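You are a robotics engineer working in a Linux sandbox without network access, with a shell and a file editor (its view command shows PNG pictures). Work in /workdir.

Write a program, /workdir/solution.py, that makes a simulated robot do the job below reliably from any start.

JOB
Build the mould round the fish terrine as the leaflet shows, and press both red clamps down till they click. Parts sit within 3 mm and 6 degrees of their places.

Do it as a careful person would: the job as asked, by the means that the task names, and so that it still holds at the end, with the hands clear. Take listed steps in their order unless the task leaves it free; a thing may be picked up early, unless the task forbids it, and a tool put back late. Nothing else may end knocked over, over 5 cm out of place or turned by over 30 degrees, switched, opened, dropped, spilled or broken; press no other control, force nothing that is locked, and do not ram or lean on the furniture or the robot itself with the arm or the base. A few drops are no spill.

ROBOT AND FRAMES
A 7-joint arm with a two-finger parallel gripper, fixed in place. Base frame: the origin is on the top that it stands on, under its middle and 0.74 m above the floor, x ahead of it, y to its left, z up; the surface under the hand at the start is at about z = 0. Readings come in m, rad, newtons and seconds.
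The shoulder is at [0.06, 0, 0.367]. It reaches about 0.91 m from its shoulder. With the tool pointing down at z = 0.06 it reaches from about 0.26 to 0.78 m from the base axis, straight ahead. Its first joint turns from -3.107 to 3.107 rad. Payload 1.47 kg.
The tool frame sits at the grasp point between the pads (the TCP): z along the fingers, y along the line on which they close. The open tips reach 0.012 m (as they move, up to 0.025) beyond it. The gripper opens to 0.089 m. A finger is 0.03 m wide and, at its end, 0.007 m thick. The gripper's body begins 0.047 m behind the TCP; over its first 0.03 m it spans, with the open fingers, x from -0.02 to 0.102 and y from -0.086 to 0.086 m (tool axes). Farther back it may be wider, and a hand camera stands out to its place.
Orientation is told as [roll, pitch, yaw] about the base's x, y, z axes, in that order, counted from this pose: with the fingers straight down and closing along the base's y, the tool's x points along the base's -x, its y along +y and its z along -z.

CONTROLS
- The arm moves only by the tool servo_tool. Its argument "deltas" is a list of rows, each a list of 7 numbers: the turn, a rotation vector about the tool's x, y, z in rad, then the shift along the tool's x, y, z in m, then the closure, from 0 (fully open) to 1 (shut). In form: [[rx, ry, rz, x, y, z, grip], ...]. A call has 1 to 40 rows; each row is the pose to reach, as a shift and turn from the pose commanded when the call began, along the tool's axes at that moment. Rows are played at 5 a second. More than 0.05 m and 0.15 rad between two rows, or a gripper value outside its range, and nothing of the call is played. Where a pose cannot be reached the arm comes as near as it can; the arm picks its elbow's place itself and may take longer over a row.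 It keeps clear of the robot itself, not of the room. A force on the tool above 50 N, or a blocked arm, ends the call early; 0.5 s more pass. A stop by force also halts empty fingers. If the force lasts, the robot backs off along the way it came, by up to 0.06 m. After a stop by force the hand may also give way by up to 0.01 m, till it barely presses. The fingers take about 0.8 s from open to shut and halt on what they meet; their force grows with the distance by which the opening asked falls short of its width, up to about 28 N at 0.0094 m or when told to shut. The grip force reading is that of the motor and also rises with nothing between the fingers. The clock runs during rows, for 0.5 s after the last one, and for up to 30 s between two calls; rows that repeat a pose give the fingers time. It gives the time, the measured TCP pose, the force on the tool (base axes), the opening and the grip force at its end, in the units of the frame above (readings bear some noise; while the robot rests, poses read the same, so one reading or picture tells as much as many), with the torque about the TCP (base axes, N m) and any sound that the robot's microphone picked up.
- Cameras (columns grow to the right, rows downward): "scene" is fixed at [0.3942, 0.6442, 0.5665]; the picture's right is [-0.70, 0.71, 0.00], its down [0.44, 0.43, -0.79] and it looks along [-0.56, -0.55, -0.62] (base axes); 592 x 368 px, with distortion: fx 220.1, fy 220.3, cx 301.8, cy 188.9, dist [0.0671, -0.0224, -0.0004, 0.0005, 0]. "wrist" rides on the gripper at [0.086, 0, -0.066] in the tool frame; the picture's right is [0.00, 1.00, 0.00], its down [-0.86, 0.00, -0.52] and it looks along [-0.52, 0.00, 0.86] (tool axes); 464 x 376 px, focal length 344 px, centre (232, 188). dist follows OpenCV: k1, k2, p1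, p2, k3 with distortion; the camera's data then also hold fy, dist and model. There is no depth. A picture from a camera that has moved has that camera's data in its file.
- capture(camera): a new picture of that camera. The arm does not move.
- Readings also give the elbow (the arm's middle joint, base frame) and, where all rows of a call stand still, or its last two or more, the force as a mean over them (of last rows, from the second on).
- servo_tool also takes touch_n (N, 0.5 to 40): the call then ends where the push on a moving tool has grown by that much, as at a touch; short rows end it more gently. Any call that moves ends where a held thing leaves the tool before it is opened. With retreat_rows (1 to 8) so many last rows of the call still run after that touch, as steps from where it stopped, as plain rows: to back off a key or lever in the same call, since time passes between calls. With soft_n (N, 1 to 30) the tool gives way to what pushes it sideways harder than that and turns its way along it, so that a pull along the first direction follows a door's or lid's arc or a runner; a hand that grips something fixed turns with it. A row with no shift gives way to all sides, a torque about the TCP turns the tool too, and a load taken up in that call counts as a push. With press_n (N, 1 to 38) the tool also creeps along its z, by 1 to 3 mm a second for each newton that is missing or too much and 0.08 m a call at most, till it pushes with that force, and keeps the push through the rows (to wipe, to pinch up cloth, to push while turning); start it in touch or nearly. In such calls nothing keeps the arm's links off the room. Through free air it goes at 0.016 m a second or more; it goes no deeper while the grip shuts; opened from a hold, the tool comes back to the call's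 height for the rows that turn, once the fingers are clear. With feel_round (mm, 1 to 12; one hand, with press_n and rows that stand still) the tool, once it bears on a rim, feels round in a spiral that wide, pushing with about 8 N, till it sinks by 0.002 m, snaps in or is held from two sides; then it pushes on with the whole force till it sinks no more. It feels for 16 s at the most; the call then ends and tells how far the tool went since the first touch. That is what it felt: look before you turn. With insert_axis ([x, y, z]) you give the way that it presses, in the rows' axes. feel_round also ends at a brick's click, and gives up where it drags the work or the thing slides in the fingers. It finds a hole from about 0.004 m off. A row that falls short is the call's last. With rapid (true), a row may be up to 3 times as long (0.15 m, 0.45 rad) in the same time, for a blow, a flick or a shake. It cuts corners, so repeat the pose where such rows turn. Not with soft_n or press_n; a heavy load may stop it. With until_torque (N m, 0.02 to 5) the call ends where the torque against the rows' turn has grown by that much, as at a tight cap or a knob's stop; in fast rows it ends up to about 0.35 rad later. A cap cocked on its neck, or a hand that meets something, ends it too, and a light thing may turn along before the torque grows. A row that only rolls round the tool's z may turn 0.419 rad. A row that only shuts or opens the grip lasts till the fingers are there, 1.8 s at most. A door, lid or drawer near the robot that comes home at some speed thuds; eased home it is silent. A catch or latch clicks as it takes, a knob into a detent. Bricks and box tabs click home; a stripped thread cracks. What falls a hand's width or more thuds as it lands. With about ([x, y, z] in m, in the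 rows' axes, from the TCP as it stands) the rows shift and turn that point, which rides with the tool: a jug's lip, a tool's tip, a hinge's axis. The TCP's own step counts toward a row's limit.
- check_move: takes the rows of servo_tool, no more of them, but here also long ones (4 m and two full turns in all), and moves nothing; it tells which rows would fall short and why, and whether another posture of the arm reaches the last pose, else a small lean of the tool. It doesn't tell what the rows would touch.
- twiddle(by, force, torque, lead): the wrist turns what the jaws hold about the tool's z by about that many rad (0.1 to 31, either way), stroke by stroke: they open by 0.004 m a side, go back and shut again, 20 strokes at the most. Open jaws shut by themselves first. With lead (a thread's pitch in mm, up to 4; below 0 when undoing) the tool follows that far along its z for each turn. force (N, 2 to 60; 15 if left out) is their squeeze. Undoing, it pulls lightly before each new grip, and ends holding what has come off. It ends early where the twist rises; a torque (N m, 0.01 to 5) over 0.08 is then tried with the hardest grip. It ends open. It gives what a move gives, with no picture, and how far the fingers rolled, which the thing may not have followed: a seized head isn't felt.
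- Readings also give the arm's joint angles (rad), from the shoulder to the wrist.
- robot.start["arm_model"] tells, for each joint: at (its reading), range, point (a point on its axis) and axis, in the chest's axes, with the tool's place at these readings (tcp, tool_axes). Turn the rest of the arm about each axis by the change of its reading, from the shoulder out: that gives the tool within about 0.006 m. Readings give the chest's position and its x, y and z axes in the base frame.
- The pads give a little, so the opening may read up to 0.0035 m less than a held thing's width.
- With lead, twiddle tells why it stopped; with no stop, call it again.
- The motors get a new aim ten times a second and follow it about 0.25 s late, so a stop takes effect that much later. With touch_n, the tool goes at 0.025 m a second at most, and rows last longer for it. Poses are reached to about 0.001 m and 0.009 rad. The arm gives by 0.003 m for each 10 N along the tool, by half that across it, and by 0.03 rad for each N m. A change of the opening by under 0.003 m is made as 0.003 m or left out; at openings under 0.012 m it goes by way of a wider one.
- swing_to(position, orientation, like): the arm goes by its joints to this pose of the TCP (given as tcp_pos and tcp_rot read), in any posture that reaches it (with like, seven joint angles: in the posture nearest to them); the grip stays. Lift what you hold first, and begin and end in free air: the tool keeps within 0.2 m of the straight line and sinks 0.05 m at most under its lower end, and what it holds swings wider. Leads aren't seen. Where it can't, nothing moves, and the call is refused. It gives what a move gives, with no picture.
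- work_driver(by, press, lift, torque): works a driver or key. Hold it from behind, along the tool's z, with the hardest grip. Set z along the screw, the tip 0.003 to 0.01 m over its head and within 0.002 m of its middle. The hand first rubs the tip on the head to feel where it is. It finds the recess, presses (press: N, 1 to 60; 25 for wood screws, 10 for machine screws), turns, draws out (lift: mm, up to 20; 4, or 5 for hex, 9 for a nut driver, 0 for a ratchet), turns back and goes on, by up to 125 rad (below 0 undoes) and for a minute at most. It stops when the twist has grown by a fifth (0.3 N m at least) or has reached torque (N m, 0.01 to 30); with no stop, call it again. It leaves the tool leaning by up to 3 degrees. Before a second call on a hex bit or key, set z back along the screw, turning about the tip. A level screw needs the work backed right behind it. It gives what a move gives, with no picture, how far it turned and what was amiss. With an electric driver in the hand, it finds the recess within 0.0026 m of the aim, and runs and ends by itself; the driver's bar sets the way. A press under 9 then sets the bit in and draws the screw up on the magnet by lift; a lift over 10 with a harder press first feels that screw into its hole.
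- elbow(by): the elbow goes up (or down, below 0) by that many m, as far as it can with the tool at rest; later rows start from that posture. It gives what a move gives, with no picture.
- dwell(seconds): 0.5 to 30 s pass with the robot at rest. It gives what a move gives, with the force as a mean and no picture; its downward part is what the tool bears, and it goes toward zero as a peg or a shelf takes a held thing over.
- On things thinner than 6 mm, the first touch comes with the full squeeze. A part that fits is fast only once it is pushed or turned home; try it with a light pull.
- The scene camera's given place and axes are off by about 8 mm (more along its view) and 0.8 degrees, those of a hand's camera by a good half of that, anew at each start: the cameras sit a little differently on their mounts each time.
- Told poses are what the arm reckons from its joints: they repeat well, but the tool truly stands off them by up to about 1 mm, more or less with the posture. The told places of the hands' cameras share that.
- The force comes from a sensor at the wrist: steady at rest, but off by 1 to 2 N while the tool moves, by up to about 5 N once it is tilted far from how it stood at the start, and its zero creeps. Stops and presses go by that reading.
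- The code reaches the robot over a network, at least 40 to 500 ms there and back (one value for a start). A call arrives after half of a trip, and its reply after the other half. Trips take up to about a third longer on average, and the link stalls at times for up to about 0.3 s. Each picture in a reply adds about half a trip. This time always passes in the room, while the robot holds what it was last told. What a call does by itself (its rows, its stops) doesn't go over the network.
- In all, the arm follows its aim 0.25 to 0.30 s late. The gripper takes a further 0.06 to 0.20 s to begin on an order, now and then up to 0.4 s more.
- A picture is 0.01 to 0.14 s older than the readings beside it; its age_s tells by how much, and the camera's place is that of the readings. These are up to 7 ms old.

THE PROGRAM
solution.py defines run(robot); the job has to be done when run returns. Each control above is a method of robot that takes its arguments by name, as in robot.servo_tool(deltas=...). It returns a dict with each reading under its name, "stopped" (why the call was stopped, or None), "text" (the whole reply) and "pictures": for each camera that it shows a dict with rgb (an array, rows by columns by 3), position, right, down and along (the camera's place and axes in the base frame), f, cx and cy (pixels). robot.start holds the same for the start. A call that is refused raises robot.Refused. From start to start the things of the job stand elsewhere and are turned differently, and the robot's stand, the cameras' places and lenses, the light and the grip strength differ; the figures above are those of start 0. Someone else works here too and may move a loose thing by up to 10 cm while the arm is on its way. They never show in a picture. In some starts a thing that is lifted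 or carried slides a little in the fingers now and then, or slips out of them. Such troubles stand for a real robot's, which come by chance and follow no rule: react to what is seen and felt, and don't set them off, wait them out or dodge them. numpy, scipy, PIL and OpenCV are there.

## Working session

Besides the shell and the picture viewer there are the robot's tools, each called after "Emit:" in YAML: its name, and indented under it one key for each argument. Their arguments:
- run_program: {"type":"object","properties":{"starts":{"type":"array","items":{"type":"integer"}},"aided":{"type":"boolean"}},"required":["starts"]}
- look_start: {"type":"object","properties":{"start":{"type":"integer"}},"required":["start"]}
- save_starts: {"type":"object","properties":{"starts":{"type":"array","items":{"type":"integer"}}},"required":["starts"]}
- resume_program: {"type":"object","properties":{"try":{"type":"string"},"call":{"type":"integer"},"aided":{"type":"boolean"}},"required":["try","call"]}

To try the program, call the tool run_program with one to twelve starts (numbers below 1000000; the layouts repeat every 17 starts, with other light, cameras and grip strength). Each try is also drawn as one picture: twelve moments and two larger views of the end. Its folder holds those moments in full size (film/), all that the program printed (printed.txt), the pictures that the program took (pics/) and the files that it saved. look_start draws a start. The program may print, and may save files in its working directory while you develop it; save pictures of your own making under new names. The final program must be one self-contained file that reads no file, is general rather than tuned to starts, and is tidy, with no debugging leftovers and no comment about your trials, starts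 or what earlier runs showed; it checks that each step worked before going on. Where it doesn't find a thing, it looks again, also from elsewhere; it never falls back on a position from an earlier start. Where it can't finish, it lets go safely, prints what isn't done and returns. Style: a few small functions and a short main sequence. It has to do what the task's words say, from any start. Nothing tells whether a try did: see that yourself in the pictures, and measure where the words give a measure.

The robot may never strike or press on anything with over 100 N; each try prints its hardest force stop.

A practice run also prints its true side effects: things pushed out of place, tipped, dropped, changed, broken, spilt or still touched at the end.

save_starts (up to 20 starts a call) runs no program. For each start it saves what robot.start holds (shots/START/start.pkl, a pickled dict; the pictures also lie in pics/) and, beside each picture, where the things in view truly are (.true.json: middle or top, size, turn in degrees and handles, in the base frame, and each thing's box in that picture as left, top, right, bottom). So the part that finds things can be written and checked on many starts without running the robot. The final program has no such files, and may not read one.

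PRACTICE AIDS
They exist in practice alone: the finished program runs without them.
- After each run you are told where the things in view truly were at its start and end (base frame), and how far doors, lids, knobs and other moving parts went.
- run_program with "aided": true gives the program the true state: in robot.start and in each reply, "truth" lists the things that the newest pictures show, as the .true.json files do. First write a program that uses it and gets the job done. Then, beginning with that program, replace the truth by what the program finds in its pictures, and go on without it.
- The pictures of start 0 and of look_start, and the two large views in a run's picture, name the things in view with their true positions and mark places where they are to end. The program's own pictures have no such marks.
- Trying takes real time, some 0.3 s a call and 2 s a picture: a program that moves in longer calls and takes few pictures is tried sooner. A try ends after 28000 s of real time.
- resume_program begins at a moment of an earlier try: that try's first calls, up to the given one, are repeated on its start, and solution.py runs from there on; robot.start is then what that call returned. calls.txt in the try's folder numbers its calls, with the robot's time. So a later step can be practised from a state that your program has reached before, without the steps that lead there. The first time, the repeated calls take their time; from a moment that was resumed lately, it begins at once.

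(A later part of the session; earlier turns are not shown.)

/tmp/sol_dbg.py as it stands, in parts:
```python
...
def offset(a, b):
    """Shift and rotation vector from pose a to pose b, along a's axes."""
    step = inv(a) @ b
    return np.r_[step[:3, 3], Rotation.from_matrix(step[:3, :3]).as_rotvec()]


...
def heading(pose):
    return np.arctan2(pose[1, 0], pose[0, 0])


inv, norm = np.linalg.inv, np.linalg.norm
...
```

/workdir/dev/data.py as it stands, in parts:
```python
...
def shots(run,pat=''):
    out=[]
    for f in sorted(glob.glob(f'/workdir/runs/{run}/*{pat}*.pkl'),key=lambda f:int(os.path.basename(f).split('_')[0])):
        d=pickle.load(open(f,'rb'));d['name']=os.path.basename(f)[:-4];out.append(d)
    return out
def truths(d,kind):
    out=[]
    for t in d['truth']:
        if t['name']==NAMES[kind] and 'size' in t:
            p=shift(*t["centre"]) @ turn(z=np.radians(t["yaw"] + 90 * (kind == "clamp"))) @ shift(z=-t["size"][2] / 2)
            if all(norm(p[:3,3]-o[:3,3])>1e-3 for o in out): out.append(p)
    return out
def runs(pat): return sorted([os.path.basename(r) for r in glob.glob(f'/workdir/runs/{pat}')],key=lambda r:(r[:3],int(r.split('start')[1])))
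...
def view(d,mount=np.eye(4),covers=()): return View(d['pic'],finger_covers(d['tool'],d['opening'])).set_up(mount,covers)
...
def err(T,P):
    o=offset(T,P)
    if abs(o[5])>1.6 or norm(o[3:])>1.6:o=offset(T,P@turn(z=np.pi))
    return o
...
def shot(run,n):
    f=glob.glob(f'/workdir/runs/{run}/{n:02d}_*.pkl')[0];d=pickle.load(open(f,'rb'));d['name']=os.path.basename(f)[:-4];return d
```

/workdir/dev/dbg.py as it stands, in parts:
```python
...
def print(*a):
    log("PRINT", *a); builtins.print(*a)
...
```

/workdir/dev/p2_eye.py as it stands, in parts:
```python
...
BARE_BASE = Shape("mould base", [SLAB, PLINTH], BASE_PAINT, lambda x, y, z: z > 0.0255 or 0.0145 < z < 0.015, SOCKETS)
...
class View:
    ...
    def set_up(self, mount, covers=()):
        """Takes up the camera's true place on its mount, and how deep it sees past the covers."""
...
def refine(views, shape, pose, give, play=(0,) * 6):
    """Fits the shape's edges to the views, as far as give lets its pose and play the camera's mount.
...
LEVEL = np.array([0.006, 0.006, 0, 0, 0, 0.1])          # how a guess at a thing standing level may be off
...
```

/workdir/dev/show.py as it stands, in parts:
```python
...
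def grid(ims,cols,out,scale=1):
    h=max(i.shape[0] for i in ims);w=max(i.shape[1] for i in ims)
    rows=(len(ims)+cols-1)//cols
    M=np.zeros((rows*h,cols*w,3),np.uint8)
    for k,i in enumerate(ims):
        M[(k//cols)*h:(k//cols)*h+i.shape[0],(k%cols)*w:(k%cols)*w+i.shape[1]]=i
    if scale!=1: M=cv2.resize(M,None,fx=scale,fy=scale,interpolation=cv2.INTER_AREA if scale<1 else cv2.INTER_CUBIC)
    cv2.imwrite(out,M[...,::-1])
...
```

```bash
cd /workdir; cat dev/dbg.py; cat dev/build.sh; cat dev/sum.sh; cat dev/data.py
```

```text
# ---- dev hooks
import pickle, builtins, time
np.set_printoptions(precision=4, suppress=True, linewidth=170)
NAMES = {"mould base": "mould base", "terrine": "fish terrine", "long plate": "long side plate", "end plate": "end plate",
         "pressing board": "pressing board", "clamp": "bridge clamp", "tray": "terrine tray", "drainer": "plate drainer"}
LOG, STATE = [], dict(n=0, tag="survey", truth=[], bench=None, calls=0)
def log(*a):
    LOG.append(f"[{STATE['n']}|{STATE['bench'].arm.reply['t']:.0f}s] " + " ".join(map(str, a)))
    open("log.txt", "w").write("\n".join(LOG) + "\n")
def print(*a):
    log("PRINT", *a); builtins.print(*a)
def vs_truth(shape, pose):
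    ts = [t for t in STATE["truth"] if t["name"] == NAMES[shape.name] and "size" in t]
    if pose is None or not ts: return None
    c = apply(pose, np.array([[0, 0, (ts[0]["size"][2]) / 2]]))[0]
    t = min(ts, key=lambda t: norm(t["centre"] - c))
    return f"""err {(1e3 * pose[:3, :3].T @ (c - t["centre"])).round(1)} {(np.degrees(heading(pose)) - t["yaw"] - 90 * (shape is CLAMP) + 90) % 180 - 90:.1f} tilt {np.degrees(np.arccos(min(1, pose[2, 2]))):.1f}/{t["tilt"]}"""
def wrap(cls, name, after=None, before=None):
    f = getattr(cls, name)
    def g(self, *a, **k):
        if before: before(self, *a, **k)
        r = f(self, *a, **k)
        if after: after(r, self, *a, **k)
        return r
    setattr(cls, name, g)
def look(self):
    o = self.robot.capture(camera="wrist"); STATE["n"] += 1
    STATE["truth"] = o.get("truth") or []
    pickle.dump(dict(pic=o["pictures"]["wrist"], truth=STATE["truth"], tool=self.arm.pose, opening=self.arm.reply["opening"], mount=self.mount, base=self.base,
                     things=[(s.name, p) for s, p in self.things()]), open(f"{STATE['n']:02d}_{STATE['tag']}.pkl", "wb"))
    return View(o["pictures"]["wrist"], finger_covers(self.arm.pose, self.arm.reply["opening"])).set_up(self.mount, self.covers())
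Bench.look = look
_fit = fit
def fit(views, shape, poses, give):
    r = _fit(views, shape, poses, give); log("    fit", shape.name, len(views), round(r[1], 2), r[0][:3, 3], round(heading(r[0]), 3), round(np.arccos(min(1, r[0][2, 2])), 3)); return r
tag = lambda t: (lambda self, part, *a, **k: STATE.update(tag=part.shape.name.split()[0].replace("pressing", "board") + "_" + t))
wrap(Bench, "__init__", lambda r, self, *a: STATE.update(bench=self))
wrap(Bench, "survey", lambda r, self: log("mount", offset(np.eye(4), self.mount), "base", self.base[:2, 3], round(heading(self.base), 3)))
wrap(Bench, "approach", lambda r, self, part, *a: log("approach", part.shape.name, vs_truth(part.shape, r[0]), "lean", round(r[1][2, 0], 2), self.arm.joints.round(1)), tag("find"))
wrap(Bench, "pick", lambda r, self, part, *a: log("picked", self.arm.reply["opening"]))
wrap(Bench, "put", lambda r, self, part, *a: log("put"), tag("put"))
wrap(Bench, "in_hand", lambda r, self, v, part, grasp: log("  in hand", offset(self.arm.pose @ inv(grasp), r), vs_truth(part.shape, r)))
wrap(Bench, "track_base", lambda r, self, *a: log("  base", vs_truth(BASE, self.base)))
wrap(Bench, "seated", lambda r, self, part, seat, g: log("SEATED" if r[1] else "!! NOT SEATED", part.shape.name, offset(self.base @ seat, r[0]), vs_truth(part.shape, r[0])), tag("check"))
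wrap(Bench, "pull_tray", lambda r, self, t, *a: log("PULLED", r[:2, 3] - t[:2, 3]))
wrap(Arm, "move", lambda r, self, pose, **k: (not r or "touch_n" in k) and log("  move", r, k, (self.pose[:3, 3] - pose[:3, 3]), self.reply["opening"], str(self.reply["stopped"])[11:50], self.reply.get("heard")))
wrap(Arm, "swing", lambda r, self, pose, *a: r or log("  !! swing failed", pose[:3, 3]))
wrap(Arm, "push", lambda r, self, n: log("  push", n, round(self.pose[2, 3] - 0.0245, 4), self.heard))
_plan = Kinematics.plan
_ways = Bench.ways
def ways(self, *a):
    costs = []
    Kinematics.plan = lambda *b: (lambda r: (costs.append(r[1]), r)[1])(_plan(*b))
    t = time.process_time(); r = _ways(self, *a); Kinematics.plan = _plan
    log("  ways", np.sort(costs)[:3].round(1), round(time.process_time() - t, 1)); return r
Bench.ways = ways
cd /workdir; cat dev/p1_arm.py dev/p2_eye.py dev/p3_job.py > solution.py
[ "$1" = final ] || cat dev/dbg.py >> solution.py
python -c "import solution"
# anomalies in the logs of a run
for d in /workdir/runs/$1_*; do echo "== $(basename $d) $(tail -1 $d/log.txt | cut -d' ' -f1) touches $(grep -c "move .*touch_n" $d/log.txt) snaps $(grep -c "push.*snap" $d/log.txt)"; grep -E "PRINT|!!|PULLED|move False (\{\}|\{'speed)" $d/log.txt | cut -c1-${2:-150}; done
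import glob,pickle,os,sys,numpy as np,cv2
sys.path.insert(0,'/workdir/dev')
from p1_arm import *
NAMES = dict(base="mould base", terrine="fish terrine", long="long side plate", end="end plate", board="pressing board", clamp="bridge clamp", tray="terrine tray",drainer="plate drainer")
def shots(run,pat=''):
    out=[]
    for f in sorted(glob.glob(f'/workdir/runs/{run}/*{pat}*.pkl'),key=lambda f:int(os.path.basename(f).split('_')[0])):
        d=pickle.load(open(f,'rb'));d['name']=os.path.basename(f)[:-4];out.append(d)
    return out
def truths(d,kind):
    out=[]
    for t in d['truth']:
        if t['name']==NAMES[kind] and 'size' in t:
            p=shift(*t["centre"]) @ turn(z=np.radians(t["yaw"] + 90 * (kind == "clamp"))) @ shift(z=-t["size"][2] / 2)
            if all(norm(p[:3,3]-o[:3,3])>1e-3 for o in out): out.append(p)
    return out
def runs(pat): return sorted([os.path.basename(r) for r in glob.glob(f'/workdir/runs/{pat}')],key=lambda r:(r[:3],int(r.split('start')[1])))
exec(open('/workdir/dev/p2_eye.py').read())
np.set_printoptions(precision=4,suppress=True,linewidth=200)
SH=dict(base=BASE,terrine=TERRINE,long=LONG_PLATE,end=END_PLATE,board=BOARD,clamp=CLAMP,tray=TRAY,drainer=DRAINER)
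def view(d,mount=np.eye(4),covers=()): return View(d['pic'],finger_covers(d['tool'],d['opening'])).set_up(mount,covers)
def draw(v,items,scale=2,reach=2):
    im=v.rgb.copy(); im[v.depth<5]=im[v.depth<5]*0.85+[25,0,25]
    im=cv2.resize(im.clip(0,255).astype(np.uint8),None,fx=scale,fy=scale,interpolation=cv2.INTER_CUBIC)
    for shape,pose in items:
        e,found,n,c=v.match(shape,pose,reach);at=v.pixels(v.outline(e,pose)[0])
        for a,f,cc in zip(at,found,c):
            ok=norm(a-f)<1.2 and cc>8
            cv2.circle(im,tuple(np.int32(((a+.5)*scale-.5)*16)),16,(0,255,0) if ok else (255,0,255),-1,cv2.LINE_AA,4)
    return im
from show import grid

def err(T,P):
    o=offset(T,P)
    if abs(o[5])>1.6 or norm(o[3:])>1.6:o=offset(T,P@turn(z=np.pi))
    return o
BYNAME={s.name:s for s in SH.values()}
def dview(d,extra=(),things=True):
    return view(d,d['mount'],[b for n,p in d['things']*things for b in BYNAME[n].covers(p)]+list(extra))
def one(run,n): return shots(run,f'{n:02d}_')[0] if False else [d for d in shots(run) if int(d['name'].split('_')[0])==n][0]
def shot(run,n):
    f=glob.glob(f'/workdir/runs/{run}/{n:02d}_*.pkl')[0];d=pickle.load(open(f,'rb'));d['name']=os.path.basename(f)[:-4];return d
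```

```bash
cd /workdir; ls runs | tr '\n' ' '; echo; sh dev/sum.sh 022; cat dev/show.py; ls runs/022_*start15* | tr '\n' ' '
```

```text
002_start7 003_start0 004_start0 005_start3 005_start4 006_start1 007_start3 008_start4 009_start3 010_start3 011_start3 013_start8 014_start8 015_start11 015_start3 015_start6 016_start0 016_start1 016_start10 016_start12 016_start13 016_start14 016_start15 016_start2 016_start4 016_start5 016_start7 016_start9 017_start10 017_start15 017_start16 017_start17 017_start18 017_start19 017_start20 017_start21 017_start22 017_start23 017_start4 017_start6 018_start1 018_start11 018_start2 018_start8 019_start11 020_start2 020_start3 021_start3 022_start13 022_start15 022_start19 022_start3 022_start4 022_start6 
== 022_start13 [67|475s] touches 9 snaps 0
[29|136s] PULLED [ 0.0289 -0.0332]
[57|377s] !! NOT SEATED end plate [-0.0303 -0.0858  0.      0.      0.      1.5689] err [-85.5  30.2   0. ] 89.8 tilt 0.0/0
[67|475s] PRINT Stopped: the end plate does not stay where it was seen. Not done: end plate, end plate, pressing board, clamp, clamp.
== 022_start15 [91|592s] touches 14 snaps 0
[26|126s]   move False {'speed': 0.06} [-0.      0.0001 -0.0674] 0.0506 row 6: the held thing left the tool; th None
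[26|126s] PRINT the terrine slipped out; trying again
[71|518s]   move False {'speed': 0.06} [-0.0002 -0.0004 -0.0489] 0.0 row 7: the held thing left the tool; th None
[71|518s] PRINT the clamp slipped out; trying again
[91|592s] PRINT Stopped: the clamp is not to be seen. Not done: clamp, clamp.
== 022_start19 [64|462s] touches 10 snaps 0
[26|118s]   move False {'speed': 0.06} [-0.0003  0.0006 -0.0556] 0.05 row 7: the held thing left the tool; th None
[26|118s] PRINT the terrine slipped out; trying again
[36|205s]   move False {'speed': 0.06} [ 0.0001 -0.0003 -0.0696] 0.0 row 6: the held thing left the tool; th None
[36|205s] PRINT the long plate slipped out; trying again
[54|364s]   move False {} [ 0.0323 -0.0121 -0.0003] 0.0 row 13: the held thing left the tool; t thud
[54|364s] PRINT the end plate slipped out; trying again
[64|462s] PRINT Stopped: the end plate does not stay where it was seen. Not done: end plate, end plate, pressing board, clamp, clamp.
== 022_start3 [95|839s] touches 27 snaps 2
[29|159s] PULLED [ 0.044  -0.0004]
[81|675s] PRINT the clamp did not go in; trying again
== 022_start4 [96|730s] touches 21 snaps 0
[29|137s] PULLED [ 0.0169 -0.017 ]
[36|201s] !! NOT SEATED terrine [0.0088 0.0007 0.     0.     0.     0.0068] err [ 1.2 -0.1  0. ] 0.3 tilt 0.0/0
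[81|588s] PRINT the fingers met something at the clamp; trying again
[84|616s] PRINT the fingers met something at the clamp; trying again
[87|643s] PRINT the fingers met something at the clamp; trying again
[90|671s] PRINT the fingers met something at the clamp; trying again
[93|700s] PRINT the fingers met something at the clamp; trying again
[96|728s] PRINT the fingers met something at the clamp; trying again
[96|730s] PRINT Stopped: the clamp does not come to sit in its place. Not done: clamp, clamp.
== 022_start6 [102|898s] touches 18 snaps 0
[29|166s] PULLED [ 0.0323 -0.0298]
[36|239s] !! NOT SEATED terrine [-0.0008  0.0013 -0.      0.      0.      0.0084] err [-0.3  0.8 -0. ] 0.6 tilt 0.0/0
[43|301s] !! NOT SEATED terrine [-0.0001  0.0012  0.      0.      0.      0.0181] err [-1.3  0.5  0. ] 1.1 tilt 0.0/0
[78|644s] !! NOT SEATED end plate [-0.0295  0.0571  0.0054  0.1157 -0.0551  1.4839] err [50.  31.9 -1.6] 85.1 tilt 6.7/0
[87|731s] !! NOT SEATED end plate [-0.0342  0.1033  0.0016  0.1067 -0.0052  1.521 ] err [-70.9  31.4   4.3] 87.2 tilt 5.5/0
[92|792s]   move False {'speed': 0.06} [-0.0003 -0.0001 -0.038 ] 0.0 row 7: the held thing left the tool; th None
[92|792s] PRINT the end plate slipped out; trying again
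[102|898s] PRINT Stopped: the end plate does not stay where it was seen. Not done: end plate, pressing board, clamp, clamp.
import sys,pickle,cv2,numpy as np
def load(run,name):
    import glob
    return pickle.load(open(glob.glob(f'/workdir/runs/{run}*/{name}.pkl')[0],'rb'))
def grid(ims,cols,out,scale=1):
    h=max(i.shape[0] for i in ims);w=max(i.shape[1] for i in ims)
    rows=(len(ims)+cols-1)//cols
    M=np.zeros((rows*h,cols*w,3),np.uint8)
    for k,i in enumerate(ims):
        M[(k//cols)*h:(k//cols)*h+i.shape[0],(k%cols)*w:(k%cols)*w+i.shape[1]]=i
    if scale!=1: M=cv2.resize(M,None,fx=scale,fy=scale,interpolation=cv2.INTER_AREA if scale<1 else cv2.INTER_CUBIC)
    cv2.imwrite(out,M[...,::-1])
if __name__=='__main__':
    run,cols,sc=sys.argv[1],int(sys.argv[2]),float(sys.argv[3])
    ims=[]
    for n in sys.argv[4:]:
        i=load(run,n)['pic']['rgb'].copy(); cv2.putText(i,n,(3,14),0,0.5,(255,255,0),1); ims.append(i)
    grid(ims,cols,'/workdir/v/a.png',sc)
01_survey.pkl 02_survey.pkl 03_survey.pkl 04_survey.pkl 05_survey.pkl 06_survey.pkl 07_survey.pkl 08_survey.pkl 09_survey.pkl 10_survey.pkl 11_survey.pkl 12_survey.pkl 13_survey.pkl 14_survey.pkl 15_survey.pkl 16_survey.pkl 17_survey.pkl 18_survey.pkl 19_survey.pkl 20_survey.pkl 21_survey.pkl 22_survey.pkl 23_survey.pkl 24_terrine_find.pkl 25_terrine_find.pkl 26_terrine_find.pkl 27_terrine_find.pkl 28_terrine_find.pkl 29_terrine_find.pkl 30_terrine_put.pkl 31_terrine_put.pkl 32_terrine_check.pkl 33_terrine_check.pkl 34_long_find.pkl 35_long_find.pkl 36_long_find.pkl 37_long_put.pkl 38_long_put.pkl 39_long_check.pkl 40_long_check.pkl 41_long_find.pkl 42_long_find.pkl 43_long_find.pkl 44_long_put.pkl 45_long_put.pkl 46_long_check.pkl 47_long_check.pkl 48_end_find.pkl 49_end_find.pkl 50_end_find.pkl 51_end_put.pkl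 52_end_put.pkl 53_end_check.pkl 54_end_check.pkl 55_end_find.pkl 56_end_find.pkl 57_end_find.pkl 58_end_put.pkl 59_end_put.pkl 60_end_check.pkl 61_end_check.pkl 62_board_find.pkl 63_board_find.pkl 64_board_find.pkl 65_board_put.pkl 66_board_put.pkl 67_board_check.pkl 68_board_check.pkl 69_clamp_find.pkl 70_clamp_find.pkl 71_clamp_find.pkl 72_clamp_find.pkl 73_clamp_find.pkl 74_clamp_find.pkl 75_clamp_find.pkl 76_clamp_find.pkl 77_clamp_find.pkl 78_clamp_find.pkl 79_clamp_find.pkl 80_clamp_find.pkl 81_clamp_find.pkl 82_clamp_find.pkl 83_clamp_find.pkl 84_clamp_find.pkl 85_clamp_find.pkl 86_clamp_find.pkl 87_clamp_find.pkl 88_clamp_find.pkl 89_clamp_find.pkl 90_clamp_find.pkl 91_clamp_find.pkl calls.txt film film.png log.txt pics printed.txt solution.py 
```

View /workdir/start0/pics/000_scene.png

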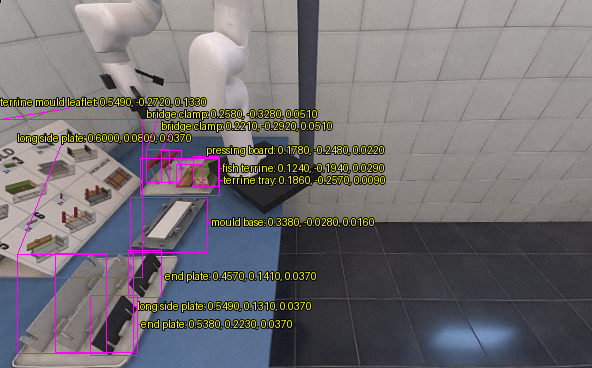

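```bash
cd /workdir; grep -n -E "^\[(4[89]|5[0-6])\|" runs/022_start19/log.txt | cut -c1-170; echo; grep -E "^\[(7[6-9]|8[0-4])\|" runs/022_start3/log.txt | cut -c1-170; tail -5 runs/022_start19/calls.txt | cut -c1-200
```

```text
88:[48|303s]   in hand [ 0. -0.  0.  0.  0. -0.] err [-0.7  0.5 -0.7] 0.3 tilt 0.1/0
89:[48|303s]     fit mould base 1 0.46 [ 0.4322 -0.1715  0.    ] -0.077 0.0
90:[48|303s]   base err [-0.9  0.5  0. ] 1.6 tilt 0.0/0
91:[48|306s]   move False {'touch_n': 3.0} [-0.0006  0.0002  0.0419] 0.004 row 2: the force on the tool changed by None
92:[49|307s]   in hand [-0.  0. -0. -0.  0.  0.] err [-1.2 -0.2 -1. ] 0.3 tilt 0.2/0
93:[49|307s]     fit mould base 1 0.38 [ 0.432  -0.1715  0.    ] -0.085 0.0
94:[49|307s]   base err [-1.   0.5  0. ] 1.1 tilt 0.0/0
95:[49|312s]   move True {'touch_n': 3.0} [0.0006 0.0003 0.0001] 0.004  None
96:[49|315s] put
97:[51|323s]     fit long plate 2 0.62 [ 0.4293 -0.2012  0.016 ] -0.083 0.0
98:[51|323s]     fit long plate 2 0.62 [ 0.4293 -0.2012  0.016 ] 3.058 0.0
99:[51|323s]     fit long plate 2 0.62 [ 0.4293 -0.2009  0.0155] 3.058 0.004
100:[51|323s]     fit mould base 2 0.59 [ 0.4323 -0.1707  0.    ] -0.083 0.0
101:[51|323s]   base err [-0.8  1.2  0. ] 1.2 tilt 0.0/0
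102:[51|323s] SEATED long plate [-0.0005  0.0006  0.      0.      0.     -0.0001] err [0.2 1.8 0. ] 1.2 tilt 0.0/0
103:[51|329s]   ways [1.3 1.3 1.3] 4.7
104:[53|346s]     fit end plate 2 0.65 [ 0.6291 -0.2211  0.004 ] 0.057 0.0
105:[53|346s]     fit end plate 2 0.65 [ 0.629  -0.2211  0.004 ] 0.057 0.0
106:[53|346s]     fit end plate 2 0.67 [ 0.6289 -0.2213  0.0031] 0.056 0.003
107:[54|353s]     fit end plate 1 0.67 [ 0.6292 -0.2206  0.004 ] 0.055 0.0
108:[54|353s] approach end plate err [0.3 0.3 0. ] 1.3 tilt 0.0/0 lean -0.0 [-0.4  0.8 -0.   1.6  0.   0.8 -0.4]
109:[54|356s]   move True {'touch_n': 4} [ 0.0001 -0.0003  0.    ] 0.0296  None
110:[54|362s] picked 0.004
111:[54|364s]   move False {} [ 0.0323 -0.0121 -0.0003] 0.0 row 13: the held thing left the tool; t thud
112:[54|364s] PRINT the end plate slipped out; trying again
113:[54|370s]   ways [1.  1.1 1.1] 4.0
114:[56|383s]     fit end plate 2 0.02 [ 0.5467 -0.1934  0.004 ] 0.063 0.0
115:[56|383s]     fit end plate 2 0.55 [ 0.4744 -0.1385  0.004 ] 2.995 0.0
116:[56|383s]     fit end plate 2 0.58 [ 0.4725 -0.1424  0.004 ] 3.052 0.108
117:[56|389s]   ways [1.  1.1 1.1] 4.1

[76|625s]     fit clamp 1 0.36 [0.1655 0.3853 0.0468] 1.146 0.003
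[76|625s]     fit clamp 1 0.36 [0.1655 0.3853 0.045 ] 1.146 0.002
[76|625s]   in hand [-0.     -0.0003  0.001  -0.0036  0.     -0.    ] err [-0.   0.6  0.3] -0.4 tilt 0.1/0
[76|625s]     fit mould base 1 0.45 [0.2117 0.364  0.    ] 2.715 0.0
[76|625s]   base err [1.2 0.5 0. ] -1.5 tilt 0.0/0
[76|630s]   move False {'touch_n': 8} [0.0005 0.0001 0.0118] 0.0141 row 2: the force on the tool changed by None
[77|631s]     fit clamp 1 0.33 [0.1648 0.3845 0.0484] 1.133 0.009
[77|631s]     fit clamp 1 0.36 [0.1646 0.3845 0.0414] 1.133 0.01
[77|631s]   in hand [ 0.     -0.0006  0.0006 -0.0051 -0.      0.    ] err [ 0.6  0.1 -0.1] -0.1 tilt 0.5/1
[77|631s]     fit mould base 1 0.45 [0.2119 0.3641 0.    ] 2.714 0.0
[77|631s]   base err [1.1 0.4 0. ] -1.5 tilt 0.0/0
[77|635s]   move False {'touch_n': 8} [0.0006 0.0005 0.0124] 0.0141 row 2: the force on the tool changed by None
[78|637s]     fit clamp 1 0.36 [0.1651 0.3837 0.0454] 1.14 0.003
[78|637s]     fit clamp 1 0.36 [0.1649 0.3838 0.0447] 1.14 0.004
[78|637s]   in hand [ 0.     -0.0008 -0.0016 -0.0107  0.      0.    ] err [ 0.8  0.3 -3.1] 0.3 tilt 0.1/1
[78|637s]     fit mould base 1 0.45 [0.2116 0.3643 0.    ] 2.714 0.0
[78|637s]   base err [1.4 0.3 0. ] -1.5 tilt 0.0/0
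[78|641s]   move False {'touch_n': 8} [-0.0011 -0.0007  0.0156] 0.0141 row 2: the force on the tool changed by None
[79|642s]     fit clamp 1 0.34 [0.1641 0.3861 0.0501] 1.14 0.007
[79|642s]     fit clamp 1 0.35 [0.1641 0.3861 0.05  ] 1.14 0.009
[79|642s]   in hand [ 0.     -0.0009  0.0005 -0.0086 -0.      0.    ] err [ 0.8  0.1 -0.5] 0.3 tilt 0.4/0
[79|642s]     fit mould base 1 0.52 [0.2118 0.364  0.    ] 2.714 0.0
[79|642s]   base err [1.1 0.5 0. ] -1.5 tilt 0.0/0
[79|646s]   move False {'touch_n': 8} [-0.0002  0.0003  0.013 ] 0.0141 row 2: the force on the tool changed by None
[80|648s]     fit clamp 1 0.34 [0.1668 0.3833 0.0463] 1.14 0.007
[80|648s]     fit clamp 1 0.35 [0.172  0.3809 0.0459] 1.14 0.06
[80|648s]   in hand [-0.     -0.0004 -0.0005 -0.006  -0.      0.    ] err [ 0.5  0.4 -1.2] 0.3 tilt 0.4/1
[80|648s]     fit mould base 1 0.44 [0.2118 0.364  0.    ] 2.714 0.0
[80|648s]   base err [1.1 0.5 0. ] -1.5 tilt 0.0/0
[80|652s]   move False {'touch_n': 8} [0.0001 0.     0.0116] 0.0141 row 2: the force on the tool changed by None
[81|654s]     fit clamp 1 0.33 [0.1662 0.3856 0.0479] 1.142 0.007
[81|654s]     fit clamp 1 0.35 [0.166  0.3857 0.0427] 1.142 0.008
[81|654s]   in hand [-0.     -0.0003  0.0004 -0.0054  0.      0.    ] err [ 1.   0.1 -0.6] 0.4 tilt 0.4/2
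[81|654s]     fit mould base 1 0.46 [0.2117 0.3642 0.    ] 2.715 0.0
[81|654s]   base err [ 1.3  0.3 -0. ] -1.4 tilt 0.0/0
[81|658s]   move False {'touch_n': 8} [0.0004 0.0015 0.0127] 0.0141 row 2: the force on the tool changed by None
[81|671s]   move False {'touch_n': 3} [-0.001  -0.0022  0.0153] 0.0141 row 7: the force on the tool changed by None
[81|675s] PRINT the clamp did not go in; trying again
[81|681s]   ways [1.5 2.2 3.1] 3.0
[83|695s]     fit clamp 2 0.29 [0.3438 0.1089 0.004 ] 1.54 0.0
[83|695s]     fit clamp 2 0.49 [0.3399 0.1092 0.004 ] 1.51 0.0
[83|695s]     fit clamp 2 0.67 [0.3488 0.1082 0.0034] 1.515 0.106
[84|704s]     fit clamp 1 0.48 [0.3499 0.1084 0.0035] 1.511 0.106
[84|704s] approach clamp err [ 1.4  1.7 -1.1] -1.8 tilt 6.1/6 lean -0.3 [ 0.6 -0.1 -0.   2.8 -0.6  0.6 -0.5]
[84|707s]   move True {'touch_n': 4} [-0.0003  0.0003 -0.0002] 0.0348  None
[84|714s] picked 0.0141
242 458.2 s servo_tool
243 458.2 s capture
244 461.8 s servo_tool
245 461.9 s capture
246 465.0 s servo_tool
```

```bash
cd /workdir; cat > dev/pics.py <<'E'
import sys; sys.path.insert(0,'/workdir/dev')
from data import *
cols,sc=int(sys.argv[1]),float(sys.argv[2]); ims=[]
for a in sys.argv[3:]:
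    run,ns=a.split(':')
    for n in ns.split(','):
        d=shot(run,int(n)); i=d['pic']['rgb'].copy(); cv2.putText(i,run[4:]+' '+d['name'],(3,14),0,0.5,(255,255,0),1); ims.append(i)
grid(ims,cols,'/workdir/v/a.png',sc)
E
python dev/pics.py 3 0.8 022_start19:55,56 022_start15:72,73 022_start4:79,81
```

```text
(no output)
```

View /workdir/v/a.png

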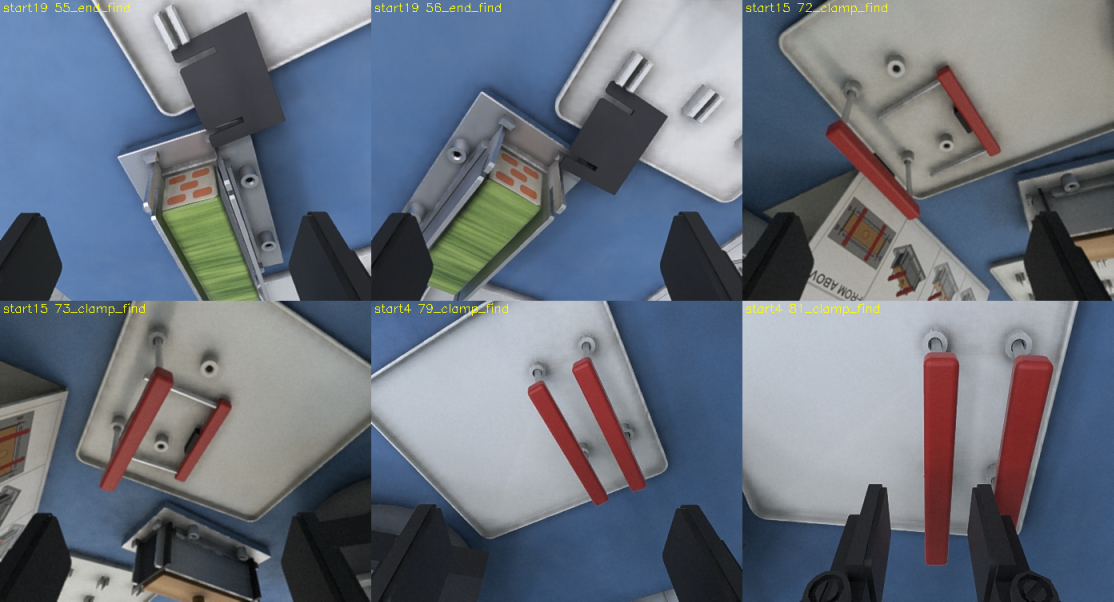

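```bash
cd /workdir; for r in 022_start3 022_start19 022_start6 022_start15 022_start4 022_start13; do echo $r; grep -E "mount" runs/$r/log.txt | cut -c1-130; grep -E " base err" runs/$r/log.txt | awk '{print $(NF-2)}' | tr '\n' ' '; echo;  grep -E "approach" runs/$r/log.txt | sed 's/.*err \[[^]]*\]//' | awk '{print $1}' | tr '\n' ' '; echo; done; python - <<'E'
import sys; sys.path.insert(0,'/workdir/dev')
from data import *
for n in (7,14,30,60,76,90):
    d=shot('022_start3',n)
    print(n,[ (t['centre'],t['yaw']) for t in d['truth'] if t['name']=='mould base' and 'size' in t], None if d['base'] is None else (d['base'][:2,3],np.degrees(heading(d['base']))))
E
```

```text
022_start3
[23|101s] mount [ 0.0004  0.0052 -0.0026  0.0011 -0.0115  0.0143] base [0.2119 0.3651] 2.713
-1.5 -1.5 -1.6 -1.3 -1.5 -1.5 -1.4 -1.5 -1.5 -1.5 -1.5 -1.6 -1.5 -1.5 -1.5 -1.5 -1.4 -1.5 -1.5 -1.5 -1.5 -1.5 -1.5 -1.5 -1.4 -1.4 -1.4 -1.6 -1.5 -1.4 -1.5 
-1.2 -0.6 -0.8 -1.5 -1.7 -1.5 -1.7 -1.8 -1.6 
022_start19
[23|84s] mount [ 0.0021  0.      0.0087 -0.0043  0.0121 -0.0158] base [ 0.4331 -0.1707] -0.082
1.3 1.3 1.3 1.2 1.3 1.2 1.3 1.6 1.1 1.2 
1.3 1.6 1.5 1.3 1.8 1.3 
022_start6
[23|104s] mount [ 0.0008  0.0039  0.0016 -0.0047  0.0052 -0.0083] base [ 0.3856 -0.0052] 2.934
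1.1 1.1 1.1 1.1 1.1 1.1 1.1 1.1 1.1 1.1 1.1 1.0 1.1 1.0 1.0 1.0 1.0 1.1 1.1 1.1 1.2 1.1 1.1 1.1 
0.5 0.5 1.0 0.6 0.7 0.8 1.1 0.5 0.9 
022_start15
[23|86s] mount [ 0.0054 -0.0018  0.0007 -0.0029 -0.0082  0.0035] base [ 0.2867 -0.0163] 2.208
0.5 0.6 0.5 0.4 0.5 0.4 0.5 0.5 0.4 0.4 0.4 0.8 0.5 0.6 0.6 0.3 0.4 0.3 
-0.2 0.4 -0.1 -0.1 -0.0 0.1 -0.0 0.0 
022_start4
[23|88s] mount [-0.0012  0.001   0.0005 -0.0066  0.0017  0.0025] base [0.4102 0.0776] 2.076
-0.1 -0.0 -0.1 -0.1 -0.1 0.0 -0.1 -0.0 -0.0 0.0 0.0 0.1 0.1 0.1 0.0 0.0 0.1 -0.0 -0.1 -0.1 -0.2 
-0.4 0.1 -0.2 -0.2 -0.1 -0.2 -0.3 -0.3 -0.2 -0.2 -0.2 -0.2 -0.3 
022_start13
[23|83s] mount [ 0.0012  0.0017  0.0068  0.0023 -0.0109 -0.    ] base [0.3735 0.043 ] 2.215
-0.1 -0.1 -0.2 -0.2 -0.1 -0.2 -0.0 0.1 -0.0 -0.0 0.0 -0.1 
-0.1 0.3 0.3 0.2 
7 [([0.213, 0.364, 0.016], 157.0)] (array([0.2081, 0.3699]), np.float64(156.21090304706348))
14 [([0.213, 0.364, 0.016], 157.0)] (array([0.2123, 0.3676]), np.float64(157.4451455212202))
30 [([0.213, 0.364, 0.016], 157.0)] (array([0.2119, 0.3651]), np.float64(155.46607539788766))
60 [([0.213, 0.364, 0.016], 157.0)] (array([0.2109, 0.3639]), np.float64(155.43313874346018))
76 [([0.213, 0.364, 0.016], 157.0)] (array([0.2116, 0.3641]), np.float64(155.48606239301182))
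90 [([0.213, 0.364, 0.016], 157.0)] (array([0.2117, 0.3645]), np.float64(155.4000890032369))
```

```bash
cd /workdir; cat > dev/t10.py <<'E'
import sys; sys.path.insert(0,'/workdir/dev')
from data import *
for run in runs('022*')+['020_start2']:
    ds=shots(run,'survey'); T=next(truths(d,'base')[0] for d in ds if truths(d,'base'))
    out=[]
    for name,sel in (('old',range(6,17)),('first',range(0,17)),('all',range(0,23))):
        mount=np.eye(4); base=ds[12]['base']
        vs=[view(ds[k]) for k in sel]
        for _ in range(4):
            base,change=refine(vs,BARE_BASE,base,2*LEVEL,[0.006]*3+[0.01]*3); mount=mount@change
            for v in vs: v.set_up(mount)
        e=err(T,base); out.append(f"{name} {1e3*e[0]:.1f} {1e3*e[1]:.1f} {np.degrees(e[5]):.2f}")
    print(run,' | '.join(out),offset(np.eye(4),mount), round(norm(ds[0]['tool'][:2,3]-T[:2,3]),2))
E
OMP_NUM_THREADS=1 python dev/t10.py
```

```text
022_start3 old 1.4 -0.6 -1.53 | first 1.4 -0.7 -0.46 | all 1.5 -0.7 -0.43 [-0.0012  0.0046 -0.0028 -0.0006 -0.0018 -0.0023] 0.24
022_start4 old 0.4 -0.4 -0.05 | first 0.5 -0.4 0.20 | all 0.5 -0.5 0.22 [-0.0014  0.001   0.0005 -0.0064  0.0035 -0.0013] 0.28
022_start6 old 1.6 0.2 1.08 | first 1.7 0.3 0.32 | all 1.7 0.3 0.40 [ 0.0017  0.0038  0.0013 -0.0053 -0.001   0.002 ] 0.09
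022_start13 old 1.1 -0.2 -0.11 | first 1.2 -0.2 0.20 | all 1.1 -0.3 0.14 [ 0.0009  0.0017  0.0068  0.0024 -0.0089 -0.0038] 0.25
022_start15 old -0.1 0.4 0.51 | first 0.2 0.2 0.26 | all 0.2 0.2 0.28 [ 0.0057 -0.0017  0.0006 -0.0027 -0.0101  0.007 ] 0.27
022_start19 old 0.0 -1.3 1.32 | first -0.1 -1.3 -0.05 | all -0.2 -1.3 -0.10 [ 0.004   0.0006  0.0095 -0.0024 -0.0002  0.0052] 0.33
020_start2 old 0.5 -0.3 0.19 | first 0.5 -0.3 -0.16 | all 0.4 -0.3 -0.17 [-0.002  -0.0001 -0.0015  0.0045 -0.0032  0.0036] 0.33
```

```bash
cd /workdir; grep -E "^\[(3[0-6])\|" runs/022_start4/log.txt | cut -c1-170 | head -24; python dev/pics.py 3 0.8 022_start4:33,34,35 022_start3:49,50,51
```

```text
[31|161s]     fit terrine 2 0.75 [ 0.2092 -0.0679  0.004 ] 0.76 0.0
[31|161s]     fit terrine 2 0.75 [ 0.2092 -0.068   0.004 ] 0.76 0.0
[31|161s]     fit terrine 2 0.77 [ 0.2085 -0.0682  0.0043] 0.758 0.034
[32|168s]     fit terrine 1 0.74 [ 0.2094 -0.0679  0.004 ] 0.762 0.0
[32|168s] approach terrine err [ 0.3 -0.2  0. ] -0.4 tilt 0.0/0 lean 0.3 [-0.6  0.4  0.8  2.8  2.2 -0.6  0.3]
[32|171s]   move True {'touch_n': 4} [-0.0006  0.0003 -0.0001] 0.066  None
[32|178s] picked 0.052
[33|182s]     fit terrine 1 0.08 [0.409  0.0791 0.1322] 2.076 0.017
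[33|182s]     fit terrine 1 0.63 [0.4027 0.0911 0.1171] 2.076 0.417
[33|182s]   in hand [ 0.0155 -0.     -0.0178  0.     -0.4137  0.    ] err [ 0.5  0.5 -9. ] -0.1 tilt 23.9/33
[33|182s]     fit mould base 1 0.56 [0.4103 0.0775 0.    ] 2.076 0.0
[33|182s]   base err [ 0.3 -0.5  0. ] -0.1 tilt 0.0/0
[34|186s]     fit terrine 1 0.16 [0.412  0.0726 0.0936] 2.073 0.09
[34|186s]     fit terrine 1 0.74 [0.4056 0.0851 0.0854] 2.071 0.475
[34|186s]   in hand [ 0.0157 -0.0003 -0.0086  0.     -0.5784  0.    ] err [ 0.2 -0.7 -1.7] -0.3 tilt 27.2/27
[34|186s]     fit mould base 1 0.68 [0.4102 0.0779 0.    ] 2.077 0.0
[34|186s]   base err [ 0.7 -0.6  0. ] -0.0 tilt 0.0/0
[34|190s]   move False {'touch_n': 3.0} [0.0001 0.0001 0.0346] 0.052 row 3: the force on the tool changed by None
[34|193s] put
[36|201s]     fit terrine 2 0.62 [0.4097 0.0777 0.026 ] 2.083 0.0
[36|201s]     fit terrine 2 0.81 [0.4055 0.0851 0.026 ] 2.082 0.0
[36|201s]     fit terrine 2 0.8 [0.406  0.0848 0.0268] 2.079 0.015
[36|201s]     fit mould base 2 0.77 [0.4104 0.0777 0.    ] 2.076 0.0
[36|201s]   base err [ 0.4 -0.6  0. ] -0.1 tilt 0.0/0
```

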